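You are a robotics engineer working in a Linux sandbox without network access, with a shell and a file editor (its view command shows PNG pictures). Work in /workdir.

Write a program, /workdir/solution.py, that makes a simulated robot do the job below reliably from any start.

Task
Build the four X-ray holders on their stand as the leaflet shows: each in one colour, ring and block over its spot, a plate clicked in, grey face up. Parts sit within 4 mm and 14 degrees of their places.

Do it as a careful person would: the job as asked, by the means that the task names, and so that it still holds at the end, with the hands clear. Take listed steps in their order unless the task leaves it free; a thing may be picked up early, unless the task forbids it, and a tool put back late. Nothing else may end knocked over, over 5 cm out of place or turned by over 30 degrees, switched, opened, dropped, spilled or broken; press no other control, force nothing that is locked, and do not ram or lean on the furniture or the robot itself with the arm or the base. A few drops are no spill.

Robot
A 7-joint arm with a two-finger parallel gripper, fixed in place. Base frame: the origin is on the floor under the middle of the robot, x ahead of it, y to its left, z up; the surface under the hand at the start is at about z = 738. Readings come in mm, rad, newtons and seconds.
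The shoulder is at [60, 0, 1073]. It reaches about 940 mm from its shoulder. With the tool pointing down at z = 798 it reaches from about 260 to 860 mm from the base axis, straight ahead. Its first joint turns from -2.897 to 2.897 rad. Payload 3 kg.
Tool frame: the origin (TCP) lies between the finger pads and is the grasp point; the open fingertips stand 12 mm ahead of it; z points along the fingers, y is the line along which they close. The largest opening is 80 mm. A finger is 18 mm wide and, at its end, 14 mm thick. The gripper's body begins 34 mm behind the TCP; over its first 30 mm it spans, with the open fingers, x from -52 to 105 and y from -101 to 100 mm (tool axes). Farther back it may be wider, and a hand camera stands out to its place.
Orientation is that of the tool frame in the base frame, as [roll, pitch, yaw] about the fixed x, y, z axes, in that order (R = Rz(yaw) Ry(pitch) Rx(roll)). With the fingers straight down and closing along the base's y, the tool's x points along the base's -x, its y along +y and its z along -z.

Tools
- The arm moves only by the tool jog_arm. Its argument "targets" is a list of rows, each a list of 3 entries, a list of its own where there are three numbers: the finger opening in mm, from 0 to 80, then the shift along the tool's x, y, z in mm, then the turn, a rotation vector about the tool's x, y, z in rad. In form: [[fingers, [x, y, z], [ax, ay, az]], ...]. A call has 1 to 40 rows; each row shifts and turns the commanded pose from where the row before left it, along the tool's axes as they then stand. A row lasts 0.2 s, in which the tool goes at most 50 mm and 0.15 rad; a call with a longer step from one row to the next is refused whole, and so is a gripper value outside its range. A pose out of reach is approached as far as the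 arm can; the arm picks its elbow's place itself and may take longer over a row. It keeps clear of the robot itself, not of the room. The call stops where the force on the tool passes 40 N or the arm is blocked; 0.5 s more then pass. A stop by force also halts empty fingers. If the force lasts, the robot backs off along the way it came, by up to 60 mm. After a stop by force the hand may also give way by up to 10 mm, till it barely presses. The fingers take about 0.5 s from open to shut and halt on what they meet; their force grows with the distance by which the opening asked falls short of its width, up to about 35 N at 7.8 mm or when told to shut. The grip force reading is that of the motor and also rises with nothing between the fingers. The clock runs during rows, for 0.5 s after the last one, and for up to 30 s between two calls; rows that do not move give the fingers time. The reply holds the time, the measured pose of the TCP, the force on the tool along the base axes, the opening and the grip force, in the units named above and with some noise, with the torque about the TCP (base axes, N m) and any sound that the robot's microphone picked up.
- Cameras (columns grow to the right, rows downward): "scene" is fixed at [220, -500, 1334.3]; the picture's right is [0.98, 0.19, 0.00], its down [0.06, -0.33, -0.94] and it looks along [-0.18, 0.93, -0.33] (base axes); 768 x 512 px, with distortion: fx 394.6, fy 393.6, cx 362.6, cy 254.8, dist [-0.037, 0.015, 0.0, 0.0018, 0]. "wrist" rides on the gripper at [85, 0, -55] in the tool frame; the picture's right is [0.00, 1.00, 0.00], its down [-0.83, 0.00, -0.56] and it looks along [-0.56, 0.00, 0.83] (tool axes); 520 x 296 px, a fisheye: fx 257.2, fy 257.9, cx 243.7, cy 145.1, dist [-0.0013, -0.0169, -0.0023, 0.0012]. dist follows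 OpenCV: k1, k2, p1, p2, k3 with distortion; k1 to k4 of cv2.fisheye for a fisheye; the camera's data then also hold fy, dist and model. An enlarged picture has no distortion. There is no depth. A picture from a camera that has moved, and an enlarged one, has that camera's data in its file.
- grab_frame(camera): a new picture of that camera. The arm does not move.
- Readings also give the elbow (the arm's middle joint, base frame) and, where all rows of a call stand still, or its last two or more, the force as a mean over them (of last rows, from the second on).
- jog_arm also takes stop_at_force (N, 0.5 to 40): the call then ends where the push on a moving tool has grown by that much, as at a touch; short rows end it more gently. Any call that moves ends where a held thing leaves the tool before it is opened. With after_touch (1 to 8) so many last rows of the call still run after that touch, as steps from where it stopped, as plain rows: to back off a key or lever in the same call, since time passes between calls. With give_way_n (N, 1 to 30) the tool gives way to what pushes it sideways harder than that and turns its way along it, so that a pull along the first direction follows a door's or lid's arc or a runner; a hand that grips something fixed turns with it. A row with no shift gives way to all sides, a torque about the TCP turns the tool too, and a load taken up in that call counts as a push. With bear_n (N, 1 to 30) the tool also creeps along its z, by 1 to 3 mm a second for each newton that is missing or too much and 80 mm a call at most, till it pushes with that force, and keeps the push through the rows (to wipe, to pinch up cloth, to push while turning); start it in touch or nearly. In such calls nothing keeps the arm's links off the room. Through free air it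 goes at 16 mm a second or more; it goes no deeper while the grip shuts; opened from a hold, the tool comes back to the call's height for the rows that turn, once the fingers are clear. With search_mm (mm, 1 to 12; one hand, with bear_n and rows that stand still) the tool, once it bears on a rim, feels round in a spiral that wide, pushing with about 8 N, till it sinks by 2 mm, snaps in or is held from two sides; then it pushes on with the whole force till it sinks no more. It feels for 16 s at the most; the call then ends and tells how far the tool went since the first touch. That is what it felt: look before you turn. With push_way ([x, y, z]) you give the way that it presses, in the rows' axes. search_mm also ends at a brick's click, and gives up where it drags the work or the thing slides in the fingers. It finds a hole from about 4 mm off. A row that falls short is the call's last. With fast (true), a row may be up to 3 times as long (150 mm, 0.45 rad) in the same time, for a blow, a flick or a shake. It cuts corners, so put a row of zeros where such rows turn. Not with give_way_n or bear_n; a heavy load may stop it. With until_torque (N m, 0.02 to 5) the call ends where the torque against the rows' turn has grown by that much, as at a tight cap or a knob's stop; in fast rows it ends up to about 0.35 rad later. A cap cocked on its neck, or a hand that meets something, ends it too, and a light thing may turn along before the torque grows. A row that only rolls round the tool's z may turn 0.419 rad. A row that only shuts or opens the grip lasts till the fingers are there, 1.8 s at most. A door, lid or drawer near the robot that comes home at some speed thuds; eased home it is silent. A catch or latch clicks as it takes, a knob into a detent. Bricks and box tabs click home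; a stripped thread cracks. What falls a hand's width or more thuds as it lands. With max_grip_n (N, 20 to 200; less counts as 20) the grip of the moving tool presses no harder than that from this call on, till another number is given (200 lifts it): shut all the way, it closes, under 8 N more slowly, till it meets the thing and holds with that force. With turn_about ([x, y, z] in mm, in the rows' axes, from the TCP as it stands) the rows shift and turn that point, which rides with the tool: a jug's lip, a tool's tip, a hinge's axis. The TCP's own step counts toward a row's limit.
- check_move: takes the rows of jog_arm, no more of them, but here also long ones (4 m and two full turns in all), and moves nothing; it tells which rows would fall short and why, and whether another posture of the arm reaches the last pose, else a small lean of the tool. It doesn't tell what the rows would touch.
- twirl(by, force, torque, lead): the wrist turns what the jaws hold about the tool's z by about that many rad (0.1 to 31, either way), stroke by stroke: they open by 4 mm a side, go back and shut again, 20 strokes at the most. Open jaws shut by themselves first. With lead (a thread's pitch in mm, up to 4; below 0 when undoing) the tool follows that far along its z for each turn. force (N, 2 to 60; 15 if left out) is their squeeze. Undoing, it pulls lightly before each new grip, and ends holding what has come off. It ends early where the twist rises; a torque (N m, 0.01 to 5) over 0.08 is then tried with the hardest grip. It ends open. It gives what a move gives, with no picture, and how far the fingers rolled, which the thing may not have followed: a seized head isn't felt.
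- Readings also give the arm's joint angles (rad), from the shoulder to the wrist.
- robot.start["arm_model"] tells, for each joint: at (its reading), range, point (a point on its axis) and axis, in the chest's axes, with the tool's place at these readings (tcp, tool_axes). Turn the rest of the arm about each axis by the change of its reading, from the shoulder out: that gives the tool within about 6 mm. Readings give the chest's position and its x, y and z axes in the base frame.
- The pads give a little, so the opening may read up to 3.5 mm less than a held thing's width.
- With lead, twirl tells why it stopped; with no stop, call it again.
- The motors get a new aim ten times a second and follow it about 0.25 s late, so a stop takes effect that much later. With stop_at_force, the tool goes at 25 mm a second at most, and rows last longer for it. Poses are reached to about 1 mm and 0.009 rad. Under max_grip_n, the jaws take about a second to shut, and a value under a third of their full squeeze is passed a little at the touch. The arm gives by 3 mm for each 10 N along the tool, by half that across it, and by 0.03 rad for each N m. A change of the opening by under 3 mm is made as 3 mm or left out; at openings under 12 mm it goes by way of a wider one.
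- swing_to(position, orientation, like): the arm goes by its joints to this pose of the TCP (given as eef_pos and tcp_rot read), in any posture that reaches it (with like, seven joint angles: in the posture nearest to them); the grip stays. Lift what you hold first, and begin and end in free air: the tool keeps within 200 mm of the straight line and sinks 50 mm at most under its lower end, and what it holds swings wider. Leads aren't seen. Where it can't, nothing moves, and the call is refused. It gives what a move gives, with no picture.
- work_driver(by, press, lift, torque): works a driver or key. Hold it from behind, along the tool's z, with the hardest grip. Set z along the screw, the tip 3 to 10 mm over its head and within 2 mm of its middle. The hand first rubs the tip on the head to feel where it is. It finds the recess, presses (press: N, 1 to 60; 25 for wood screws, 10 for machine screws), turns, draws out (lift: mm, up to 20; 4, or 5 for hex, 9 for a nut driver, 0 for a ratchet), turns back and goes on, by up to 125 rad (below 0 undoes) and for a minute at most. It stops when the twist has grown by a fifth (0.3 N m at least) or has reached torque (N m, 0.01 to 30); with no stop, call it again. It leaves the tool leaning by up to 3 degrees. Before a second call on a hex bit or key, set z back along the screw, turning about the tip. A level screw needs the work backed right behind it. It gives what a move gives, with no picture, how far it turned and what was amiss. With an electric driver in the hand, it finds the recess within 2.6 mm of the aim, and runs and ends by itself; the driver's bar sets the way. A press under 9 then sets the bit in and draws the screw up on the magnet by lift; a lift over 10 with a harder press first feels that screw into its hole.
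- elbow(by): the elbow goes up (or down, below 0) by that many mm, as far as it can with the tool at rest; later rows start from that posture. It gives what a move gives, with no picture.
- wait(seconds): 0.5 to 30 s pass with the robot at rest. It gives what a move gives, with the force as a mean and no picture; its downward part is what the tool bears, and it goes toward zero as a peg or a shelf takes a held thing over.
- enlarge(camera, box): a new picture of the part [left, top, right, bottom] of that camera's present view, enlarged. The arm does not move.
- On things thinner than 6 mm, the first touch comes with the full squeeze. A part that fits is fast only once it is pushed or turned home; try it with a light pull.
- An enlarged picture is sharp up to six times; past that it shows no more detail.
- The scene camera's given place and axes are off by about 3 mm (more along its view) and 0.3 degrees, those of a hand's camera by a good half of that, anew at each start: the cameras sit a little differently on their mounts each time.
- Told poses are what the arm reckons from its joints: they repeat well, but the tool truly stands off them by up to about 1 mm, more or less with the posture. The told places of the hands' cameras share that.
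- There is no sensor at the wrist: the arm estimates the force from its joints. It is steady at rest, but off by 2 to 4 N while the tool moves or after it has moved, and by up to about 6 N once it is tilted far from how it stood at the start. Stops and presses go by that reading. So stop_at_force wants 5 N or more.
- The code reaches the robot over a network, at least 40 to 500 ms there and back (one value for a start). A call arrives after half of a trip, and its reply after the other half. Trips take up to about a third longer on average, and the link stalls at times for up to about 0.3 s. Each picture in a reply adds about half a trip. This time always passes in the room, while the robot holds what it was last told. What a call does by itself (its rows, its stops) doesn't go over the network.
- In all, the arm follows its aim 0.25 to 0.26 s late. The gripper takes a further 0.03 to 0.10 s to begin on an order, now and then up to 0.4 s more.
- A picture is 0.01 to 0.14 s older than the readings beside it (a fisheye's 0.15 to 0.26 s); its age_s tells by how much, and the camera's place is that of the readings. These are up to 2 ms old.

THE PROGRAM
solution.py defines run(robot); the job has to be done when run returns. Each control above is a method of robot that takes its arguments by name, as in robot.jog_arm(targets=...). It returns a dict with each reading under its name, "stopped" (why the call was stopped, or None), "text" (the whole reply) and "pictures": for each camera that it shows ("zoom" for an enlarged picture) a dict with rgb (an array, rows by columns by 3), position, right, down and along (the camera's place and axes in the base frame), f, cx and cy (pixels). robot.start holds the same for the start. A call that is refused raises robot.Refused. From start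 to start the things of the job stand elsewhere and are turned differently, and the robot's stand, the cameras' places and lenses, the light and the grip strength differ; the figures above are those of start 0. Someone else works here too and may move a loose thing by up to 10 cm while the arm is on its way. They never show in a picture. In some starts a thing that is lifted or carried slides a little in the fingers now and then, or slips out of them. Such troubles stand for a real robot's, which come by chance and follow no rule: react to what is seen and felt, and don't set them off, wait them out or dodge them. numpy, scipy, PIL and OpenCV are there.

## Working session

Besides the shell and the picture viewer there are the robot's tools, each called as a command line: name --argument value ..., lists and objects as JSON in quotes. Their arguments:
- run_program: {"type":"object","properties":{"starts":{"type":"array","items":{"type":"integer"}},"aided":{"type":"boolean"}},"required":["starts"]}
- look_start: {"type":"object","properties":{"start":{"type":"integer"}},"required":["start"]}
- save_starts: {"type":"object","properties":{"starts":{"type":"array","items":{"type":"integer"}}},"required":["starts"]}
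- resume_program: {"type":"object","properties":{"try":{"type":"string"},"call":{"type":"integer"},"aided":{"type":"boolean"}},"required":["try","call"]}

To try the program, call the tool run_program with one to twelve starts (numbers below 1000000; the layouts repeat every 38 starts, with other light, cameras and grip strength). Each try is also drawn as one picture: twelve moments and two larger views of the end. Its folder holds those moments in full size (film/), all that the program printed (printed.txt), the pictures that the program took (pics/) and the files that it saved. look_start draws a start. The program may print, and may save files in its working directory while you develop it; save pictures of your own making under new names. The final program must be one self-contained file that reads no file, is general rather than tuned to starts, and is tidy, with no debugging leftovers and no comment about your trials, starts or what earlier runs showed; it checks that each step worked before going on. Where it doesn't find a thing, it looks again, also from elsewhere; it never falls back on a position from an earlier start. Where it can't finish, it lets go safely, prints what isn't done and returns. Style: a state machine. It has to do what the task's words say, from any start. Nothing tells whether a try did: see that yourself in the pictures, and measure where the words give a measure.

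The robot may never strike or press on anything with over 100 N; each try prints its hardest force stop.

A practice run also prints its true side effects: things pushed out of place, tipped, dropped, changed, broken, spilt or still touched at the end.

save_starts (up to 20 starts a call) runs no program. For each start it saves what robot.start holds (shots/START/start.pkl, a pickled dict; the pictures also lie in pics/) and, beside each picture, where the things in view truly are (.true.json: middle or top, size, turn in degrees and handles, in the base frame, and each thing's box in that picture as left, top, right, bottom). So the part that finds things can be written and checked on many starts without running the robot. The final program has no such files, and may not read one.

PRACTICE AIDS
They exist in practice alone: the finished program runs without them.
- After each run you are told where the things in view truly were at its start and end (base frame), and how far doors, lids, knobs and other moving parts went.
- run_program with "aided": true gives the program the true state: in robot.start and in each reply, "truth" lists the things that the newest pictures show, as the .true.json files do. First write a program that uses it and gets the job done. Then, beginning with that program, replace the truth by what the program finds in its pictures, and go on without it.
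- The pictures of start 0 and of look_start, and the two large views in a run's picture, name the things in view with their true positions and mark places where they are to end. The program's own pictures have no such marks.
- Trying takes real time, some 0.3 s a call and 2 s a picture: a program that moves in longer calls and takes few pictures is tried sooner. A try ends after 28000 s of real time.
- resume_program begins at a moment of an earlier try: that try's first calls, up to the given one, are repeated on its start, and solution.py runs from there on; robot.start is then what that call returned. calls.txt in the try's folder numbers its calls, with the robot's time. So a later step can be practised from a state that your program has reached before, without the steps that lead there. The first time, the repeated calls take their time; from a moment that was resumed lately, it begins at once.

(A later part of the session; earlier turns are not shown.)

View /workdir/tmp/a.png

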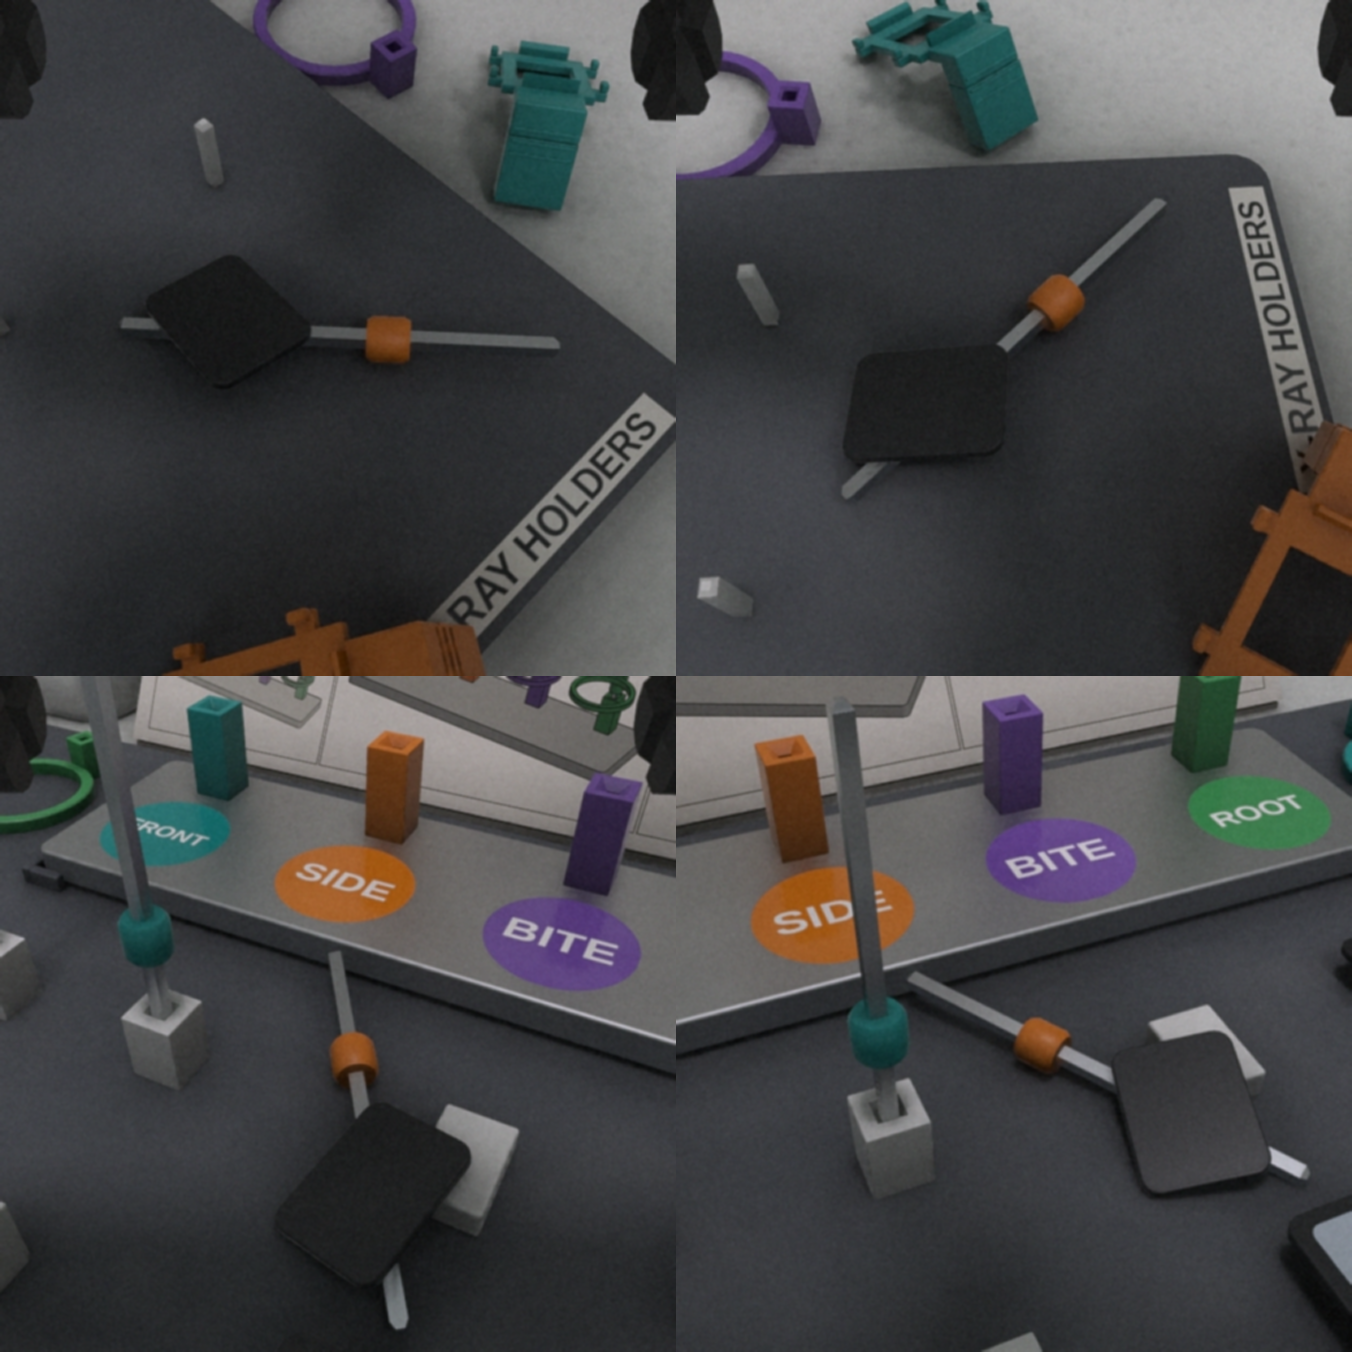

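```bash
cd /workdir && ls && wc -l src/*.py && cat src/00_head.py src/10_geom.py src/20_model.py
```

```text
build.py
chain.py
dev.py
dev2.py
drops.py
ed.py
evfind.py
evsurvey.py
mk.sh
mont.py
pics
py
runs
seefind.py
shots
show.py
showlog.py
solution.py
src
src_v15
src_v23
start0
tmp
truth.py
    17 src/00_head.py
   178 src/10_geom.py
   232 src/20_model.py
   153 src/30_vision.py
   304 src/32_fit.py
   183 src/40_arm.py
   222 src/50_plan.py
   382 src/60_job.py
   117 src/90_dev.py
    18 src/e1.py
    40 src/e2.py
    12 src/e3.py
    36 src/e4.py
    19 src/e4h.py
     4 src/e5.py
    22 src/xkin.py
    67 src/xlib.py
  2006 total
"""Builds the four X-ray holders on their stand: arms, then rings, then blocks, then plates.

The hand camera finds each part by fitting its outline. Once the stand is found, all poses are in
the mat's frame: origin on the mat under the middle of the socket row, x along that row to the
right, y away from the robot, z up. Lengths are in mm.
"""

import enum
import functools
import itertools
from collections import namedtuple

import cv2
import numpy as np
from scipy.spatial import ConvexHull, cKDTree
from scipy.spatial.transform import Rotation

# ---------------------------------------------------------------- geometry

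X, Y, Z = np.eye(3)
rad = np.radians
norm = np.linalg.norm


def unit(v):
    return v / (norm(v, axis=-1, keepdims=True) + 1e-12)


def shift(x=0.0, y=0.0, z=0.0):
    """Poses are 4 x 4 matrices, in mm."""
    T = np.eye(4)
    T[:3, 3] = x, y, z
    return T


def turn(vector):
    T = np.eye(4)
    T[:3, :3] = cv2.Rodrigues(np.array(vector, float))[0]
    return T


def inv(T):
    return np.linalg.inv(T)


def place(T, points):
    return np.asarray(points, float) @ T[:3, :3].T + T[:3, 3]


def rotvec(T):
    return Rotation.from_matrix(T[:3, :3]).as_rotvec()


def nudge(step):
    """The pose of a shift (first three numbers) and a turn (last three)."""
    return shift(*step[:3]) @ turn(step[3:6])


def twist(T):
    return np.r_[T[:3, 3], rotvec(T)]


def about(point, T):
    """The motion T, taken about a point."""
    return shift(*point) @ T @ shift(*-np.asarray(point, float))


def apart(A, B, point=(0, 0, 0)):
    """How far two poses differ: mm at a point of the body, and degrees."""
    return norm(place(A, point) - place(B, point)), np.degrees(norm(rotvec(inv(A) @ B)))


def angle(a, b):
    """Degrees between unit vectors."""
    return np.degrees(np.arccos(np.clip(np.sum(a * b, -1), -1, 1)))


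def between(A, B, s):
    return A @ nudge(twist(inv(A) @ B) * s)


def tip_onto(a, b):
    """The shortest turn that takes direction a to direction b."""
    axis = np.cross(a, b)
    if norm(axis) < 1e-9:
        axis = np.cross(a, X if abs(a[0]) < 0.9 else Y) * 1e-10
    return turn(axis / norm(axis) * np.arctan2(norm(axis), np.dot(a, b)))


def box(x0, x1, y0, y1, z0, z1):
    return np.array([(x, y, z) for x in (x0, x1) for y in (y0, y1) for z in (z0, z1)], float)


def lathe(profile, sides=24, at=(0, 0)):
    """The corners of a body turned about z; the profile lists (radius, z)."""
    a = (np.arange(sides) + 0.5) * 2 * np.pi / sides
    return np.vstack([np.c_[at[0] + r * np.cos(a), at[1] + r * np.sin(a), z + 0 * a] for r, z in profile])


def slab(half_x, half_y, corner, z0, z1):
    """The corners of a flat box with rounded corners."""
    points = lathe([(corner, z0), (corner, z1)], 20)
    return points + np.sign(points) * [half_x - corner, half_y - corner, 0]


def hoop(inner, outer, height, centre_y, sides=36):
    points = lathe([(inner, 0), (outer, 0), (inner, height), (outer, height)], sides, (0, centre_y))
    points = points.reshape(4, sides, 3)
    return [np.vstack([points[:, k - 1], points[:, k]]) for k in range(sides)]


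def skin(pieces, step):
    """Points on the faces of convex pieces, about a step apart."""
    points = list(pieces)
    for piece in pieces:
        for a, b, c in piece[ConvexHull(piece).simplices]:
            s, t = np.meshgrid(*(np.linspace(0, 1, int(1.5 * norm(e - a) / step) + 2) for e in (b, c)))
            inside = s + t <= 1
            points.append(a + np.outer(s[inside], b - a) + np.outer(t[inside], c - a))
    points = np.vstack(points)
    return points[np.unique((points / step).round(), axis=0, return_index=True)[1]]


def sphere(count):
    """Directions spread evenly all round."""
    z = (np.arange(count) + 0.5) / count * 2 - 1
    a = np.arange(count) * np.pi * (3 - 5 ** 0.5)
    return np.c_[np.sqrt(1 - z * z) * np.cos(a), np.sqrt(1 - z * z) * np.sin(a), z]


class Shape:
    """A rigid body made of convex pieces, with points sampled along its edges."""

    def __init__(self, pieces, step=1.5, per_edge=1):
        self.pieces = pieces
        self.corners = np.vstack(pieces)
        self.middle = (self.corners.min(0) + self.corners.max(0)) / 2
        self.radius = norm(self.corners - self.middle, axis=1).max()
        planes, ends, shares, faces, first = [], [], [], [], 0
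        for piece in pieces:
            hull = ConvexHull(piece)
            planes.append(np.unique(hull.equations.round(5), axis=0))
            for i, neighbours in enumerate(hull.neighbors):
                for k, j in enumerate(neighbours):
                    normals = hull.equations[[i, j], :3]
                    if j < i or normals[0] @ normals[1] > 0.9999:
                        continue
                    a, b = np.delete(hull.simplices[i], k)
                    count = max(per_edge, round(norm(piece[a] - piece[b]) / step))
                    ends += [(first + a, first + b)] * count
                    shares += list((np.arange(count) + 0.5) / count)
                    faces += [normals] * count
            first += len(piece)
        self.planes = np.vstack(planes)
        self.starts = np.cumsum([0] + [len(p) for p in planes[:-1]])
        self.ends, self.shares, self.faces = np.array(ends), np.array(shares)[:, None], np.array(faces)
        a, b = self.corners[self.ends.T]
        self.points, self.tangents = a + (b - a) * self.shares, unit(b - a)

    def hit(self, eye, points):
        """Where the rays from the eye first meet the body: 1 is at the points, inf is nowhere."""
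        slope = (points - eye) @ self.planes[:, :3].T + 1e-12
        at = -(self.planes[:, :3] @ eye + self.planes[:, 3]) / slope
        enter = np.maximum.reduceat(np.where(slope < 0, at, 0), self.starts, axis=1)
        leave = np.minimum.reduceat(np.where(slope > 0, at, np.inf), self.starts, axis=1)
        return np.where(enter < leave, enter, np.inf).min(1)

    def distance(self, points):
        """A lower bound of the points' distances from the body; below 0 inside it."""
        over = points @ self.planes[:, :3].T + self.planes[:, 3]
        return np.maximum.reduceat(over, self.starts, axis=1).min(1)

    def outline(self, eye, margin=0.6):
        """The points of the outline as seen from the eye, and their outward directions."""
        sight = unit(self.points - eye)
        facing = np.einsum("nkj,nj->nk", self.faces, sight)
        on = facing[:, 0] * facing[:, 1] < 0
        points, out = self.points[on], unit(np.cross(self.tangents[on], sight[on]))
        out *= np.sign(np.einsum("nkj,nj->n", self.faces[on], out))[:, None]
        free = np.isinf(self.hit(eye, points + 0.03 * out))
        points, out = points[free], out[free]
        free = np.isinf(self.hit(eye, points + margin * out))
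        return points[free], out[free]


def hidden(bodies, eye, points):
    """Which points the bodies, each a shape and its pose, hide from the eye."""
    behind, sight = np.zeros(len(points), bool), unit(points - eye)
    for shape, pose in bodies:
        near = norm(np.cross(sight, place(pose, shape.middle) - eye), axis=1) < shape.radius
        if near.any():
            behind[near] |= shape.hit(place(inv(pose), eye), place(inv(pose), points[near])) < 1
    return behind


# ---------------------------------------------------------------- the hand, the mat and the parts

def prism(profile, half_width):
    """The corners of a body drawn along y; the profile lists (x, z)."""
    return np.array([(x, y, z) for x, z in profile for y in (-half_width, half_width)], float)


PAD_MIDDLE = 5.0
PAD_SPOTS = [(0, 6.5, 0), (0, 3, 2), (0, 9, 6), (0, 10.5, 14), (-7, 10, 18), (7, 10, 18), (-8, 11, 24), (8, 11, 24)]
FINGER = Shape([box(-9, 9, 0, 14.5, -6, 12),
                np.vstack([box(-9.5, 9.5, 8, 15, -7, -6), box(-11, 11, 12, 26, -34, -22)])], step=5)
PALM = Shape([prism([(-19, -34), (19, -34), (-22, -42), (22, -42), (-32, -115), (32, -115)], 103),
              box(-52, -28, -17, 17, -82, -46),
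              prism([(78, -65), (97, -51), (111, -72), (92, -85)], 14),
              prism([(28, -90), (32, -101), (83, -66), (88, -77)], 6),
              box(-45, 45, -90, 45, -165, -108),
              lathe([(55, -270), (55, -160)], 8)], step=20)

BENCH_Z, STAND_Z, SOCKET_Z, ARM_TOP_Z = -10.0, 14.0, 49.7, 139.0
COLLAR = 47.4 * Z
SOCKETS_X = (-117.0, -39.0, 39.0, 117.0)
SPOT_Y, SPOT_RADIUS = -41.0, 25.0
SOCKET = box(-7.9, 7.9, -7.9, 7.9, STAND_Z, SOCKET_Z)
SPOT = lathe([(SPOT_RADIUS, STAND_Z - 0.05), (SPOT_RADIUS, STAND_Z)], 48, (0, SPOT_Y))
STATIONS = [Shape([SOCKET + x * X, SPOT + x * X], step=2.5) for x in SOCKETS_X]
ARM_CUPS = [np.array([x, y, 0.0]) for y in (-208, -133) for x in (-115, -50)]
PLATE_RESTS = [np.array([x, y, 0.0]) for y in (-213, -133) for x in (40, 115)]
PEGS = [np.array([x, -118, 0.0]) for x in (-285, -205, 205, 285)]
FIXTURES = Shape([box(-8, 8, -8, 8, 0, 22.5) + at for at in ARM_CUPS]
                 + [box(-10, 10, -15, 15, 0, 8.8) + at for at in PLATE_RESTS]
                 + [box(-2, 2, -2, 2, 0, 28) + at for at in PEGS], step=20)
LEAFLET_ZONE = np.vstack([box(-205, 250, 62, 64, -10, -9), box(-205, 250, 208, 240, 262, 263)])
TUB_ZONE = box(-590, -238, 56, 200, -10, 95)
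FIXED_POINTS = np.vstack([skin(FIXTURES.pieces, 3), skin([LEAFLET_ZONE, TUB_ZONE], 12)])
WALL_X = 570.0


def ground(points, margin=0.0):
    """The height of the bench, mat or stand under the points."""
    x, y = np.abs(points[..., 0]) - margin, points[..., 1]
    on_mat = (x < 337.5) & (np.abs(y + 113.5) - margin < 158.5)
    on_stand = (x < 155) & (np.abs(y + 28.5) - margin < 46)
    return np.where(on_stand, STAND_Z, np.where(on_mat, 0.0, BENCH_Z))


Grip = namedtuple("Grip", "point closing width cost leans", defaults=[None])
Grasp = namedtuple("Grasp", "tool width cost final")
Fallen = namedtuple("Fallen", "tilt looks twins")


class Kind:
    """One kind of part.

    pieces, weight_at, folds: its convex pieces, its centre of gravity and its symmetry about z.
    looks: the shapes seen in pictures, each with its colour (None for the holder's own).
    fallen: beyond how many degrees of tilt it has other looks, those looks, and the poses that then look alike.
    stores: the fixed places that are made to hold it.
    seat, play: its place over the socket's foot, and how loosely it sits there.
    slack: how far a guess of its pose may be off, along and about its axes.
    lead, release, funnel: how high over the seat it enters and is let go, and how far off it may enter.
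    grips: where the pads can hold it. Those to mount it by list the least, best and most degrees
        by which the hand may lean toward the robot.
    push: the tool's pose and opening for pressing it home with the fingertips.
    bottoms, back: it is easiest to take with these directions down (the best first) and away from the robot.
    """

    def __init__(self, name, pieces, looks, seat, play, fallen=Fallen(180, [], []), stores=(),
                 slack=(6, 6, 6, 0.3, 0.3, 0.3), weight_at=(0, 0, 0), folds=1, lead=0, release=0, funnel=1.5,
                 grips=(), push=None, bottoms=(-Z,), back=Y):
        self.name, self.looks, self.fallen, self.stores = name, looks, fallen, [shift(*at) for at in stores]
        self.seat, self.play, self.slack, self.weight_at = shift(*seat), play, slack, weight_at
        self.lead, self.release, self.funnel = lead, release, funnel
        self.grips, self.push, self.bottoms, self.back = grips, push, bottoms, back
        self.solid = Shape(pieces, step=6)
        self.fine, self.coarse = skin(pieces, 1.4), skin(pieces, 3)
        self.symmetries = [turn(Z * 2 * np.pi * k / folds) for k in range(folds)]
        self.downs, self.landings, self.margins, self.rests = find_rests(self.solid.corners - weight_at)

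    def has_fallen(self, pose):
        return angle(pose[:3, 2], Z) > self.fallen.tilt

    def grasps(self):
        """The tool poses, in the part's axes, at which the pads hold it and nothing else touches it."""
        grasps = []
        for grip, side, (x, z, cost) in itertools.product(self.grips, (1, -1), PAD_SPOTS):
            axes, top = shift(*grip.point), Y if grip.closing[2] else Z
            axes[:3, :3] = np.c_[side * np.cross(grip.closing, top), -side * grip.closing, -top]
            for lean in range(-180, 180, 6 if grip.leans else 12):
                tool = axes @ turn(-Y * rad(lean)) @ shift(-x, 0, -z)
                points = place(inv(tool), self.coarse)
                if all(finger_room(points, grip.width + gap) > 0.7 for gap in (2, 14)) and PALM.distance(points).min() > 4:
                    final = bool(grip.leans) and side == 1 and grip.leans[0] <= lean <= grip.leans[2]
                    off = 0.3 * abs(lean - grip.leans[1]) if final else 0
                    grasps.append(Grasp(tool, grip.width, grip.cost + cost + off, final))
        return grasps


def find_rests(corners):
    """How a body settles: directions that may point down, where each ends, by what margin in degrees, and the usual ends."""
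    hull = ConvexHull(corners)
    corners, planes = corners[hull.vertices], np.unique(hull.equations.round(5), axis=0)
    feet = -planes[:, :3] * planes[:, 3:]
    faces = unit(feet[(feet @ planes[:, :3].T + planes[:, 3]).max(1) < 1e-3])
    rolled = downs = np.vstack([sphere(1500), faces])
    for _ in range(500):
        foot = corners[(rolled @ corners.T).argmax(1)]
        rolled = unit(rolled - 0.001 * foot)
    ends = (rolled @ faces.T).argmax(1)
    margins = np.degrees(np.arccos(np.where(faces[ends] @ faces[ends].T < 0.7, downs @ downs.T, -1).max(1)))
    usual, counts = np.unique(ends[:1500], return_counts=True)
    return downs, faces[ends], margins, list(faces[usual[counts > 50]])


def finger_room(points, opening):
    """The distance of points (in tool axes) from the fingers."""
    return FINGER.distance(np.c_[points[:, 0], np.abs(points[:, 1]) - opening / 2, points[:, 2]]).min(initial=99)


def socket_kind():
    return Kind("socket", [SOCKET, SPOT], [(Shape([SOCKET, SPOT]), None)], seat=(0, 0, 0),
                play=(1.5, 1.5, 0.2, 0.001, 0.001, 0.005), weight_at=(0, 0, 20))


def fingertips_at(point, lean=0):
    """The tool's pose with its fingertips on a point, or their near edge if it leans toward the robot."""
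    return shift(*point) @ turn(Z * np.pi / 2) @ turn(Y * rad(180 - lean)) @ shift(-9 if lean else 0, 0, -12)


def arm_kind():
    collar = lathe([(4.3, 40.9), (5.7, 41.5), (6.35, 43), (6.35, 51.8), (5.7, 53.3), (4.3, 53.9)])
    shaft = np.vstack([box(-1.9, 1.9, -1.9, 1.9, 0, 123), box(-1, 1, -1, 1, 124, 125)])
    looks = [(Shape([collar], step=0.7, per_edge=2), None), (Shape([shaft], step=2.5, per_edge=6), "metal")]
    grips = [Grip((0, 0, z), X, 4, (109 - z) / 4, (-20, 18, 96)) for z in (109, 94, 80, 68)]
    grips.append(Grip((0, 0, 47.5), X, 13, 5))
    return Kind("arm", [collar, shaft], looks, seat=(0, 0, STAND_Z), play=(0.5, 0.5, 0.3, 0.012, 0.012, 0.002),
                fallen=Fallen(20, [looks[0], (looks[1][0], "lit metal")], [about(COLLAR, turn(Y * np.pi))]),
                stores=ARM_CUPS + [(x, 0, STAND_Z) for x in SOCKETS_X],
                slack=(3, 3, 3, 0.12, 0.12, 0.002), weight_at=(0, 0, 60), folds=4, lead=SOCKET_Z - STAND_Z,
                funnel=3, grips=grips, push=(fingertips_at((4, 0, 125)), 0), bottoms=[Y], back=-Z)


def ring_kind():
    pieces = hoop(26.15, 31.05, 6, -36) + [box(-5.9, 5.9, -6, 6, 0, 18)]
    grips = [Grip((0, 1.5, 13.5), X, 12, 0, (-12, 15, 36)), Grip((0, 3.5, 9), X, 12, 4), Grip((0, 0, 13.5), Y, 12, 2)]
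    for a in rad(np.arange(-240, 61, 30)):
        way = np.array([np.cos(a), np.sin(a), 0])
        grips.append(Grip(27.8 * way + [0, -36, 3], way, 6.5, 1))
    return Kind("ring", pieces, [(Shape(pieces, step=2), None)], seat=(0, 0, 67), play=(1, 1, 1, 0.05, 0.05, 0.1),
                weight_at=(0, -25, 4.7), lead=ARM_TOP_Z - 67, release=27, grips=grips,
                push=(fingertips_at((0, 1, 18), 42), 6))


def block_kind():
    low, top = 30.35, 33.0
    pieces = [box(-10.95, 10.95, -5.9, 5.9, 0, top), box(-10.95, 10.95, -12.5, -5, low, top),
              box(-15, 15, -22.9, -11.5, low, top), box(-15, 15, -60.5, -49.1, low, top)]
    for s in (-1, 1):
        pieces.append(box(10 * s, 15 * s, -50, -22, low, top))
        pieces.append(np.array([(x, -36 + s * y, top + z) for x in (-9.05, 9.05)
                                for y, z in ((24.5, 0), (24.5, 4.8), (23.2, 4.8), (21.9, 2.8), (21.9, 0))]))
        for y in (-51.5, -20.5):
            pieces.append(box(14 * s, 19.45 * s, y - 2.4, y + 2.4, low, top))
            pieces.append(box(17.1 * s, 19.45 * s, y - 2.4, y + 2.4, top, top + 3))
    grips = [Grip((0, 1, 21), X, 22, 0, (-30, 6, 24)), Grip((0, 0, 7), X, 22, 2), Grip((0, -36, 31.7), X, 30, 6)]
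    for s in (-1, 1):
        grips += [Grip((5 * s, 0, 7), Y, 12, 2), Grip((5 * s, 0, 16), Y, 12, 2),
                  Grip((5 * s, 0, top / 2), Z, top, 2), Grip((12.5 * s, -36, 31.7), Z, top - low, 8)]
    return Kind("block", pieces, [(Shape(pieces), None)], seat=(0, 0, 116.8), play=(1, 1, 0.3, 0.03, 0.03, 0.05),
                weight_at=(0, -10.5, 21), lead=ARM_TOP_Z - 116.8, grips=grips, push=(fingertips_at((0, 0, top)), 0),
                bottoms=[unit(np.array([0, -0.49, -0.87])), Y])


def plate_kind():
    sleeve = slab(16.5, 21.5, 5, -1.5, 1.5)
    looks = [(Shape([slab(12.1, 17.1, 3.2, 1.5, 1.55)], step=0.7), "light")]
    grips = [Grip((0, 0, 0), X, 33, 0, (-6, 0, 24)), Grip((0, -12, 0), X, 33, 2), Grip((0, 12, 0), X, 33, 2),
             Grip((0, 0, 0), Y, 43, 3)]
    return Kind("plate", [sleeve], looks, seat=(0, -36, 151.4), play=(2, 2, 2, 0.1, 0.1, 0.1),
                fallen=Fallen(90, [(Shape([sleeve], step=0.7), "dark")], []),
                stores=[rest + 10.4 * Z for rest in PLATE_RESTS], slack=(6, 6, 6, 0.1, 0.1, 0.3), folds=2, lead=5,
                funnel=0.7, grips=grips, push=(fingertips_at((0, 0, 1.5)), 0))


STATION = socket_kind()
ARM, RING, BLOCK, PLATE = STEPS = arm_kind(), ring_kind(), block_kind(), plate_kind()


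class Part:
    """A part of the set, the part that it is mounted on, and what is known of it now."""

    def __init__(self, kind, colour, base=None, pose=None):
        self.kind, self.colour, self.base, self.pose = kind, colour, base, pose
        self.done = base is None
        self.latched = kind is not PLATE
        self.tries = self.misses = self.presses = 0

    def __str__(self):
        return f"the {self.colour} holder's {self.kind.name}"

    def looks(self, pose):
        looks = self.kind.fallen.looks if self.kind.has_fallen(pose) else self.kind.looks
        return [(shape, own or self.colour) for shape, own in looks]

    def seat(self):
        return self.base.pose @ inv(self.base.kind.seat) @ self.kind.seat

    def middle(self):
        return place(self.pose, self.kind.solid.middle)

    def is_stored(self, pose):
        """Whether a pose is in or just over a place that is made to hold it."""
        offsets = [(pose - store)[:3, 3] for store in self.kind.stores + ([self.seat()] if self.base.done else [])]
        return pose[2, 2] > 0.99 and any(norm(off[:2]) < 4 and -4 < off[2] < self.kind.lead for off in offsets)

    def is_in_line(self):
        """Whether it stands in or straight over its seat, turned the right way."""
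        off, degrees = inv(self.seat()) @ self.pose, min(apart(self.seat(), self.pose @ s)[1] for s in self.kind.symmetries)
        return norm(off[:2, 3]) < 2.2 and off[2, 3] < self.kind.lead and degrees < 9

    def is_home(self):
        return self.is_in_line() and abs(self.pose[2, 3] - self.seat()[2, 3]) < (1.4 if self.kind is PLATE else 2.2)


def holder(colour, pose):
    """The socket at that pose and the four parts that are built up on it."""
    socket = Part(STATION, colour, pose=pose)
    arm = Part(ARM, colour, socket)
    block = Part(BLOCK, colour, arm)
    return [socket, arm, Part(RING, colour, arm), block, Part(PLATE, colour, block)]
```

```bash
cd /workdir && cat src/30_vision.py
```

```text
# ---------------------------------------------------------------- pictures

HUES = {"teal": (180, 26), "orange": (26, 26), "purple": (272, 28), "green": (128, 27)}
MOUNT = np.array([[0, -0.8268, -0.5625, 84.2], [1, 0, 0, 0], [0, -0.5625, 0.8268, -55], [0, 0, 0, 1]])
CAMERA_SLOPE = angle(MOUNT[:3, 2], Z)


def sample(image, uv):
    """The image at pixel places of any shape; 0 outside it."""
    flat = np.asarray(uv, np.float32).reshape(-1, 2)
    grid = np.vstack([flat, np.zeros((1000 - len(flat) % 1000, 2), np.float32)]).reshape(-1, 1000, 2)
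    values = cv2.remap(image, grid, None, cv2.INTER_LINEAR).reshape(-1, *image.shape[2:])
    return values[:len(flat)].reshape(*np.shape(uv)[:-1], *image.shape[2:])


class Lens:
    """Maps between the hand camera's own axes and its pixels."""

    def __init__(self, data):
        self.focal = np.array([data["f"], data.get("fy", data["f"])], float)
        self.centre = np.array([data["cx"], data["cy"]], float)
        self.size = np.array(data["rgb"].shape[1::-1])
        self.bend = np.r_[np.array(data["dist"])[::-1], 1] if data.get("model") == "fisheye" else None

    def pixels(self, points):
        xy, depth = points[..., :2], points[..., 2:]
        if self.bend is None:
            return xy / np.maximum(depth, 1e-3) * self.focal + self.centre
        off = norm(xy, axis=-1, keepdims=True) + 1e-9
        ray = np.arctan2(off, depth)
        return xy / off * ray * np.polyval(self.bend, np.minimum(ray, 1.5) ** 2) * self.focal + self.centre

    def rays(self, uv):
        xy = (np.asarray(uv, float) - self.centre) / self.focal
        if self.bend is not None:
            ray = bent = norm(xy, axis=-1, keepdims=True) + 1e-9
            for _ in range(5):
                ray = bent / np.polyval(self.bend, ray ** 2)
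            xy = xy / bent * np.tan(np.minimum(ray, 1.5))
        return unit(np.concatenate([xy, np.ones_like(xy[..., :1])], -1))

    def shows(self, uv, border=0):
        return ((uv >= border) & (uv <= self.size - 1 - border)).all(-1)


class Picture:
    """A picture of the hand camera, with the pose of the tool when it was taken."""

    def __init__(self, data, frame, mount, white):
        self.lens = Lens(data)
        told = shift(*data["position"])
        told[:3, :3] = Rotation.from_matrix(np.c_[data["right"], data["down"], data["along"]]).as_matrix()
        self.tool = frame @ told @ inv(MOUNT)
        self.set_mount(mount)
        self.rgb = cv2.GaussianBlur(data["rgb"].astype(np.float32), (0, 0), 0.8) / np.float32(white)
        self.hand, self.hiders = [], []
        self.maps = {}

    def set_mount(self, mount):
        self.pose = self.tool @ mount
        self.eye = self.pose[:3, 3]

    def pixels(self, points):
        return self.lens.pixels((np.asarray(points, float) - self.eye) @ self.pose[:3, :3])

    def rays(self, uv):
        return self.lens.rays(uv) @ self.pose[:3, :3].T

    def at_height(self, uv, z):
        rays = self.rays(uv)
        return self.eye + rays * (z - self.eye[2]) / np.minimum(rays[..., 2:], -1e-3)

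    def likeness(self, colour):
        """For each pixel, how much it looks like that colour, from 0 to 1."""
        if colour not in self.maps:
            hue, saturation, value = cv2.split(cv2.cvtColor(self.rgb, cv2.COLOR_RGB2HSV))
            strength = saturation * value / (value + 15)
            if colour in HUES:
                middle, width = HUES[colour]
                off = np.abs((hue - middle + 180) % 360 - 180)
                like = np.clip((width - off) / 10 + 0.5, 0, 1) * np.clip((strength - 0.15) / 0.16, 0, 1)
            else:
                like = np.clip((0.36 - strength) / 0.12, 0, 1)
            self.maps[colour] = like
        return self.maps[colour]


class Edges:
    """Where the outline of a body at a guessed pose really lies in a picture.

    Of "lit metal" only the upper side shows, and its width is known less well.
    """

    def __init__(self, picture, shape, colour, pose, reach, hiders):
        self.picture, self.colour = picture, colour
        eye, leeway = (place(pose, shape.middle) + 15 * Z, 1.7) if colour == "lit metal" else (picture.eye, 1)
        points, out = shape.outline(place(inv(pose), eye))
        world, beside = place(pose, points), place(pose, points + 0.5 * out)
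        seen = picture.lens.shows(picture.pixels(world), 4)
        seen &= ~hidden(hiders, picture.eye, np.vstack([world, beside])).reshape(2, -1).any(0)
        self.points, world, beside = points[seen], world[seen], beside[seen]
        uv = picture.pixels(world)
        along = picture.pixels(world + np.cross(unit(world - eye), beside - world)) - uv
        across = picture.pixels(beside) - uv
        self.normals = unit(along[:, ::-1] * [1, -1])
        self.normals *= np.sign((self.normals * across).sum(1, keepdims=True))
        self.scale = 2 * leeway * np.median(norm(across, axis=1)) if len(uv) else 1.0
        self.uv, self.found = self.search(uv, colour, int(np.clip(reach * self.scale, 3, 60)))

    def search(self, uv, colour, reach):
        steps = np.arange(-reach - 3, reach + 4)
        lines = uv[:, None] + steps[:, None] * self.normals[:, None]
        side = (self.normals[:, ::-1] * [1, -1])[:, None]
        rgb = sum(sample(self.picture.rgb, lines + k * side) for k in (-1.5, 0, 1.5)) / 3
        like = sample(self.picture.likeness(colour), lines)
        slope = norm(rgb[:, 2:] - rgb[:, :-2], axis=2)
        before, here, after = slope[:, 1:-3], slope[:, 2:-2], slope[:, 3:-1]
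        inner, outer, light = like[:, :-6], like[:, 6:], rgb.mean(2) + 10
        if colour in HUES:
            score = np.clip(inner - 0.7 * outer, 0, 1) * here / (here + 6)
        elif colour == "light":
            score = inner * np.clip(1.6 - 2 * light[:, 6:] / light[:, :-6], 0, 1) * here / (here + 10)
        elif colour == "dark":
            score = inner * np.clip(7.7 - 8 * light[:, :-6] / light[:, 6:], 0, 1) * here / (here + 4)
        else:
            score = (here - 3) / (here + 8)
        inside = self.picture.lens.shows(lines)
        score = score * (here >= before) * (here > after) * inside[:, :-6] * inside[:, 6:]
        best = (score / (1 + 2 * (steps[3:-3] / reach) ** 2)).argmax(1)
        a, b, c, score = (v[np.arange(len(uv)), best] for v in (before, here, after, score))
        offset = best - reach + np.clip(0.5 * (a - c) / (a - 2 * b + c - 1e-6), -0.5, 0.5)
        return uv + offset[:, None] * self.normals, np.where(score > 0.16, score, 0)

    def errors(self, pose, camera_step=None):
        """The distances in mm from the outline at that pose to the edges."""
        camera = self.picture.pose if camera_step is None else self.picture.pose @ camera_step
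        uv = self.picture.lens.pixels(place(inv(camera) @ pose, self.points))
        return ((uv - self.uv) * self.normals).sum(1) / self.scale


def solve(errors, weights, spread, offset, width):
    """A robust least-squares step. The unknowns stand at offset from a guess that is good to spread."""
    size = np.minimum(spread, 1) * 1e-3
    base = errors(0 * size)
    slopes = np.stack([(errors(step) - base) / step.sum() for step in np.diag(size)], 1)
    step = 0 * size
    for _ in range(5):
        w = weights / (1 + ((base + slopes @ step) / width) ** 2) ** 2 / (0.3 + width) ** 2
        step = -np.linalg.solve(slopes.T * w @ slopes + np.diag(spread ** -2.0),
                                slopes.T * w @ base + offset * spread ** -2.0)
    return step
```

```bash
cd /workdir && cat src/32_fit.py
```

```text
Fit = namedtuple("Fit", "pose share length")
NO_FIT = Fit(None, 0, np.inf)
WIDE, NARROW = (7, 5, 3.5, 2.5, 1.5, 1, 0.7), (2.5, 1.5, 1, 0.7, 0.5)
POSSIBLE, LIKELY, SURE = 0.5, 0.62, 0.85


def merit(found):
    """The length of outline that was matched, less what was not."""
    return found.length * (2.5 * found.share - 1.5)


def trace(pictures, looks, pose, reach):
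    return [Edges(picture, shape, colour, pose, reach,
                  picture.hiders + [(other, pose) for other, _ in looks if other is not shape])
            for picture in pictures for shape, colour in looks]


def trust(edges):
    return np.concatenate([0.2 * e.found * min(1, e.scale / 3) ** 2 for e in edges])


def judge(edges, pose):
    """How much of the outline in view lies on an edge, with each colour counting alike."""
    good = {}
    for e in edges:
        good.setdefault(e.colour, []).extend((e.found > 0) & (np.abs(e.errors(pose)) < 0.4 + 0.7 / e.scale))
    return Fit(pose, np.mean([sum(on) / max(len(on), 20) for on in good.values()]), sum(map(len, good.values())))


def fit(pictures, looks, pose, spread, reaches=WIDE, frame=None):
    """Fits a body's outline to the pictures. Its pose may be off by spread along and about frame's axes."""
    frame = pose @ shift(*looks[0][0].middle) if frame is None else frame
    within, offset = inv(frame) @ pose, np.zeros(6)

    def errors(step):
        moved = frame @ nudge(offset + step) @ within
        return np.concatenate([e.errors(moved) for e in edges])

    for reach in reaches:
        edges = trace(pictures, looks, pose, reach)
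        offset += solve(errors, trust(edges), np.array(spread, float), offset, reach / 2)
        pose = frame @ nudge(offset) @ within
    return judge(edges, pose)


def fit_mount(pictures, looks, pose):
    """Fits the level stand and the camera's true place on the hand to pictures from all sides."""
    spread, offset = np.array([20, 20, 20, 0.001, 0.001, 0.1, 2, 2, 2.5, 0.004, 0.004, 0.004]), np.zeros(12)

    def errors(step):
        stand, camera = pose @ nudge((offset + step)[:6]), inv(nudge(offset[6:])) @ nudge((offset + step)[6:])
        return np.concatenate([e.errors(stand, camera) for e in edges])

    for reach in WIDE:
        edges = trace(pictures, looks, pose @ nudge(offset[:6]), reach)
        offset += solve(errors, trust(edges), spread, offset, reach / 2)
        for picture in pictures:
            picture.set_mount(MOUNT @ nudge(offset[6:]))
    return judge(edges, pose @ nudge(offset[:6])), MOUNT @ nudge(offset[6:])


# ---------------------------------------------------------------- searching the pictures

def plane_grid(frame, half, cell):
    """A square grid of points in the frame's x-y plane."""
    x, y = np.meshgrid(*[np.arange(-round(half / cell), round(half / cell) + 1) * cell] * 2)
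    return place(frame, np.stack([x, y, 0 * x], -1))


def guess_stand(picture, height):
    """The stand's pose and its colours from left to right, by the row of four spots."""
    cell = 4.0
    grid = plane_grid(shift(*picture.at_height(picture.lens.centre, height)), 500, cell)
    off = norm(plane_grid(np.eye(4), 36, cell), axis=-1)
    spot, round_it = off < SPOT_RADIUS - 3, (off > SPOT_RADIUS + 4) & (off < 37)
    kernel = np.float32(spot / spot.sum() - round_it / round_it.sum())
    maps = {c: cv2.filter2D(sample(picture.likeness(c), picture.pixels(grid)), -1, kernel) for c in HUES}
    peaks = []
    for score in maps.values():
        rows, columns = np.nonzero((score > 0.3) & (score >= cv2.dilate(score, np.ones((9, 9)))))
        peaks += list(grid[rows, columns])
    best, guess = 1.6, None
    for (a, b), (i, j) in itertools.product(itertools.permutations(peaks, 2), itertools.combinations(SOCKETS_X, 2)):
        if abs(norm(b - a) / (j - i) - 1) > 0.15 or np.cross(b - a, a)[2] < 0:
            continue
        spots = np.array([a + (b - a) * (x - i) / (j - i) for x in SOCKETS_X])
        scores = {c: sample(score, (spots - grid[0, 0])[:, :2] / cell) for c, score in maps.items()}
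        for colours in itertools.permutations(HUES):
            total = sum(scores[c][k] for k, c in enumerate(colours))
            if total > best:
                middle = picture.eye + (spots.mean(0) - picture.eye) * (j - i) / norm(b - a)
                pose = shift(*middle) @ tip_onto(X, unit(b - a)) @ shift(0, -SPOT_Y, -STAND_Z)
                best, guess = total, (pose, colours)
    return guess


def cover(picture, bodies):
    """The pixels that the bodies take up."""
    mask = np.zeros(picture.rgb.shape[:2], np.uint8)
    for shape, pose in bodies:
        for piece in shape.pieces:
            uv = picture.pixels(place(pose, piece))
            if np.abs(uv).max() < 1e4:
                cv2.fillConvexPoly(mask, cv2.convexHull(uv.round().astype(np.int32)), 1)
    return cv2.dilate(mask, np.ones((5, 5), np.uint8)) > 0


def on_bench(points):
    """Whether points lie over the open part of the bench."""
    x, y, z = np.moveaxis(points, -1, 0)
    behind = ((np.abs(x - 22) < 215) & (y > 75 + 0.5 * z)) | ((x < -250) & (y > 80))
    return (np.abs(x) < WALL_X) & (y > -345) & (y < 340) & ~behind


def blobs(picture, others, colour, areas):
    """The middles of the patches of a colour that no known body explains, at the height that the other pictures tell."""
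    mask, *masks = (np.uint8((p.likeness(colour) > 0.5) & ~cover(p, p.hiders)) for p in [picture] + others)
    count, labels = cv2.connectedComponents(cv2.dilate(mask, np.ones((5, 5), np.uint8)))
    sizes, heights = np.bincount(labels[mask > 0], minlength=count), np.arange(BENCH_Z, 180, 2)
    for label in np.argsort(-sizes)[:8]:
        if sizes[label] <= 20:
            return
        pixels = np.argwhere((labels == label) & (mask > 0))[:, ::-1]
        uv = pixels.mean(0)
        lying = ground(picture.at_height(uv, 7)) + 7
        layers = picture.at_height(pixels[::1 + len(pixels) // 200], heights[:, None, None])
        scores = sum((sample(m, p.pixels(layers)).mean(1) for p, m in zip(others, masks)), -np.abs(heights - lying) / 2000)
        raised = [heights[scores.argmax()]] if scores.max() > 0.3 and heights[scores.argmax()] > lying + 4 else []
        for height in raised + [lying]:
            point, rays = picture.at_height(uv, height), picture.rays([uv, uv + [1, 0], uv + [0, 1]])
            area = sizes[label] * norm(np.cross(*(rays[1:] - rays[0]))) * norm(point - picture.eye) ** 2
            if on_bench(point) and areas[0] < area < areas[1]:
                yield point


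def guess_by_shape(picture, part, point):
    """The poses near a point in which a ring or block best fills the patch of its colour."""
    cell, kind = 2.0, part.kind
    facing = shift(*point) @ tip_onto(Z, unit(point - picture.eye))
    half = round((kind.solid.radius + 4) / cell)
    grid = plane_grid(facing, half * cell + 40, cell)
    worth = np.where(cover(picture, picture.hiders), 0, 2 * picture.likeness(part.colour) - 1).astype(np.float32)
    seen = sample(worth, picture.pixels(grid))
    downs = [(down, 1.1) for down in kind.rests + [-Z]] + [(down, 1.0) for down in sphere(70)]
    guesses = []
    for down, favour in downs:
        lying = tip_onto(down, -Z) @ shift(*-kind.solid.middle)
        for yaw in rad(np.arange(0, 360, 15)):
            pose = turn(Z * yaw) @ lying
            columns, rows = ((place(pose, kind.fine) @ facing[:3, :2]) / cell + half).round().astype(int).T
            shadow = np.zeros((2 * half + 1,) * 2, np.float32)
            shadow[rows, columns] = 1
            shadow *= cv2.blur(shadow, (3, 3)) ** 3
            _, score, _, (column, row) = cv2.minMaxLoc(cv2.matchTemplate(seen, shadow, cv2.TM_CCORR))
            guesses.append((score * favour, shift(*grid[row + half, column + half]) @ pose))
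    guesses.sort(key=lambda guess: -guess[0])
    chosen = []
    for score, pose in guesses[:80]:
        if score > max(25, 0.7 * guesses[0][0]) and all(apart(pose, other)[1] > 24 for other in chosen):
            chosen.append(pose)
    return chosen[:8]


def guess_lying_arm(pictures, collar):
    """The poses of an arm with its collar at that point, by the straight edges of its shaft."""
    slopes, yaws = (a.ravel() for a in np.meshgrid(rad(np.arange(3, 80, 7)), rad(np.arange(0, 360, 1.5))))
    ways = np.c_[np.cos(yaws) * np.cos(slopes), np.sin(yaws) * np.cos(slopes), np.sin(slopes)]
    shafts, scores = collar + ways[:, None] * np.r_[-45:-9:3, 12:46:3][:, None], -0.01 * slopes
    for picture in pictures:
        across = unit(np.cross(ways, collar - picture.eye))[:, None]
        left, a, b, right = (np.log(sample(picture.rgb, picture.pixels(shafts + k * across)).mean(-1) + 10)
                             for k in (-4, -1, 1, 4))
        contrast = np.maximum(*(np.minimum(np.abs(inner - left), np.abs(inner - right)) for inner in (a, b)))
        scores = scores + np.minimum(contrast, 0.15).mean(1)
    chosen = []
    for way in ways[np.argsort(-scores)[:150]]:
        if all(8 < angle(way, other) < 172 for other in chosen):
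            chosen.append(way)
    return [square_up(shift(*collar) @ tip_onto(Z, way) @ shift(*-COLLAR)) for way in chosen[:6]]


def square_up(pose):
    """An arm's pose rolled so that its sides are upright, as the fingers will take them."""
    pose = pose.copy()
    pose[:3, 0] = unit(np.cross(Z, pose[:3, 2]))
    pose[:3, 1] = np.cross(pose[:3, 2], pose[:3, 0])
    return pose


def guess_plates(picture, known):
    """Yields the possible poses for each four-cornered patch that may be a plate's light face or dark back."""
    light, patches = picture.rgb.mean(2), []
    for level, side in itertools.product(np.geomspace(10, 220, 36), (1, -1)):
        mask = np.uint8((side * (light - level) > 0) & ~known)
        for contour in cv2.findContours(mask, cv2.RETR_LIST, cv2.CHAIN_APPROX_NONE)[0]:
            if -1e5 < cv2.contourArea(contour, oriented=True) < -120:
                patches.append(square_patch(picture.rays(contour[:, 0])) + (side,))
    taken = []
    for misfit, facing, stretch, side in sorted(patches, key=lambda patch: patch[0] - 0.05 * patch[3]):
        if misfit > 0.12 or any(angle(facing[:3, 2], other) < 2.5 for other in taken):
            continue
        poses = []
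        for axes, lean in itertools.product((stretch, stretch[:, ::-1] * [1, -1]), (1, -1)):
            axes = axes / ((11.9, 16.9) if side > 0 else (16.3, 21.3))
            _, (scale, least), (_, slant) = np.linalg.svd(axes)
            x, y = np.vstack([axes / scale, lean * np.sqrt(1 - (least / scale) ** 2) * slant]).T * [[1], [-side]]
            pose = shift(z=1 / scale)
            pose[:3, :3] = np.c_[x, y, np.cross(x, y)]
            pose = shift(*picture.eye) @ facing @ pose
            if on_bench(pose[:3, 3]) and -60 < pose[2, 3] < 190:
                level = about(pose[:3, 3], tip_onto(pose[:3, 2], side * Z)) @ pose
                poses += [pose, grounded(picture, PLATE, pose), grounded(picture, PLATE, level)]
        if poses:
            taken.append(facing[:3, 2])
            yield poses


def square_patch(rays):
    """For the rays to a patch's outline: how unlike a slanted square it is, axes that face it, and its half sides."""
    facing = tip_onto(Z, unit(rays.mean(0)))
    flat = rays @ facing[:3, :2] / (rays @ facing[:3, 2:3])
    moments = cv2.moments(np.float32(1000 * flat))
    area, x, y, xx, xy, yy = (moments[name] for name in ("m00", "m10", "m01", "mu20", "mu11", "mu02"))
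    middle, stretch = np.array([x, y]) / area / 1000, np.linalg.cholesky(np.array([[xx, xy], [xy, yy]]) * 3 / area) / 1000
    square = (flat - middle) @ inv(stretch).T
    askew = turn(Z * np.angle(-np.mean((square @ [1, 1j]) ** 4)) / 4)[:2, :2]
    misfit = np.abs(np.abs(square @ askew).max(1) - 1).mean() * 2
    return misfit, facing @ tip_onto(Z, unit(np.r_[middle, 1])), stretch @ askew


def grounded(picture, kind, pose):
    """The pose, slid along the line of sight till the part touches the ground."""
    sight = unit(place(pose, kind.solid.middle) - picture.eye)
    for _ in range(2):
        points = place(pose, kind.solid.corners)
        pose = shift(*sight * (points[:, 2] - ground(points)).min() / max(-sight[2], 0.2)) @ pose
    return pose


def ranged(pictures, eye, part, pose):
    """The pose, slid along the line of sight from the eye to where the pictures show the part's colour."""
    shape, colour = part.looks(pose)[0]
    if colour not in HUES:
        return pose
    steps = np.outer(np.arange(-180, 31, 3), unit(place(pose, shape.middle) - eye))
    points = place(pose, shape.points[::3]) + steps[:, None]
    scores = sum(sample(picture.likeness(colour), picture.pixels(points)).mean(1) for picture in pictures)
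    return shift(*steps[(scores - norm(steps, axis=1) / 1000).argmax()]) @ pose


def guesses(picture, others, part):
    """Yields a list of likely poses for each place where the picture seems to show a loose part."""
    kind = part.kind
    if kind is ARM:
        for point in blobs(picture, others, part.colour, (50, 330)):
            yield guess_lying_arm([picture] + others, point)
    elif kind is PLATE:
        yield from guess_plates(picture, cover(picture, [body for body in picture.hiders if body[0] is kind.solid]))
    else:
        for point in blobs(picture, others, part.colour, (250, 6000)):
            poses = guess_by_shape(picture, part, point)
            yield poses if point[2] > ground(point) + 30 else [grounded(picture, kind, pose) for pose in poses]


def fit_loose(pictures, part, pose):
    twins = [pose @ twin for twin in part.kind.fallen.twins if part.kind.has_fallen(pose)]
    return max((fit(pictures, part.looks(pose), start, part.kind.slack) for start in [pose] + twins), key=merit)


def fit_seated(pictures, part):
    seat = part.seat()
    return fit(pictures, part.looks(seat), seat, part.kind.play, (3.5,) + NARROW, seat)


def fit_again(pictures, part, pose):
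    """Refines a pose that has been measured before."""
    return fit(pictures, part.looks(pose), pose, (0.6, 0.6, 0.3, 0.008, 0.008, 0.008), NARROW,
               shift(*place(pose, part.kind.looks[0][0].middle)))


def finds(pictures, part):
    """Yields fits of a loose part to all the pictures: at its usual places, then where one of them seems to show it."""
    solid = part.kind.solid
    taken = [pose for shape, pose in pictures[0].hiders if shape is solid]
    for pose in part.kind.stores + ([part.seat()] if part.base.done else []):
        in_view = any(picture.lens.shows(picture.pixels(place(pose, solid.middle)), 30) for picture in pictures)
        if in_view and all(apart(pose, other, solid.middle)[0] > 25 for other in taken):
            yield fit_loose(pictures, part, pose)
    for picture in pictures:
        for poses in guesses(picture, [other for other in pictures if other is not picture], part):
            fits = sorted((fit_loose([picture], part, pose) for pose in poses), key=merit, reverse=True)
            for k, seen in enumerate(fits):
                if seen.share > POSSIBLE and all(sum(apart(seen.pose, other.pose)) > 12 for other in fits[:k]):
                    yield fit_loose(pictures, part, ranged(pictures, picture.eye, part, seen.pose))


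def best_of(fits, enough):
    """The best of the fits, of which no more are made once one matches well enough."""
    best = NO_FIT
    for found in fits:
        best = max(best, found, key=merit)
        if best.share > enough:
            break
    return best
```

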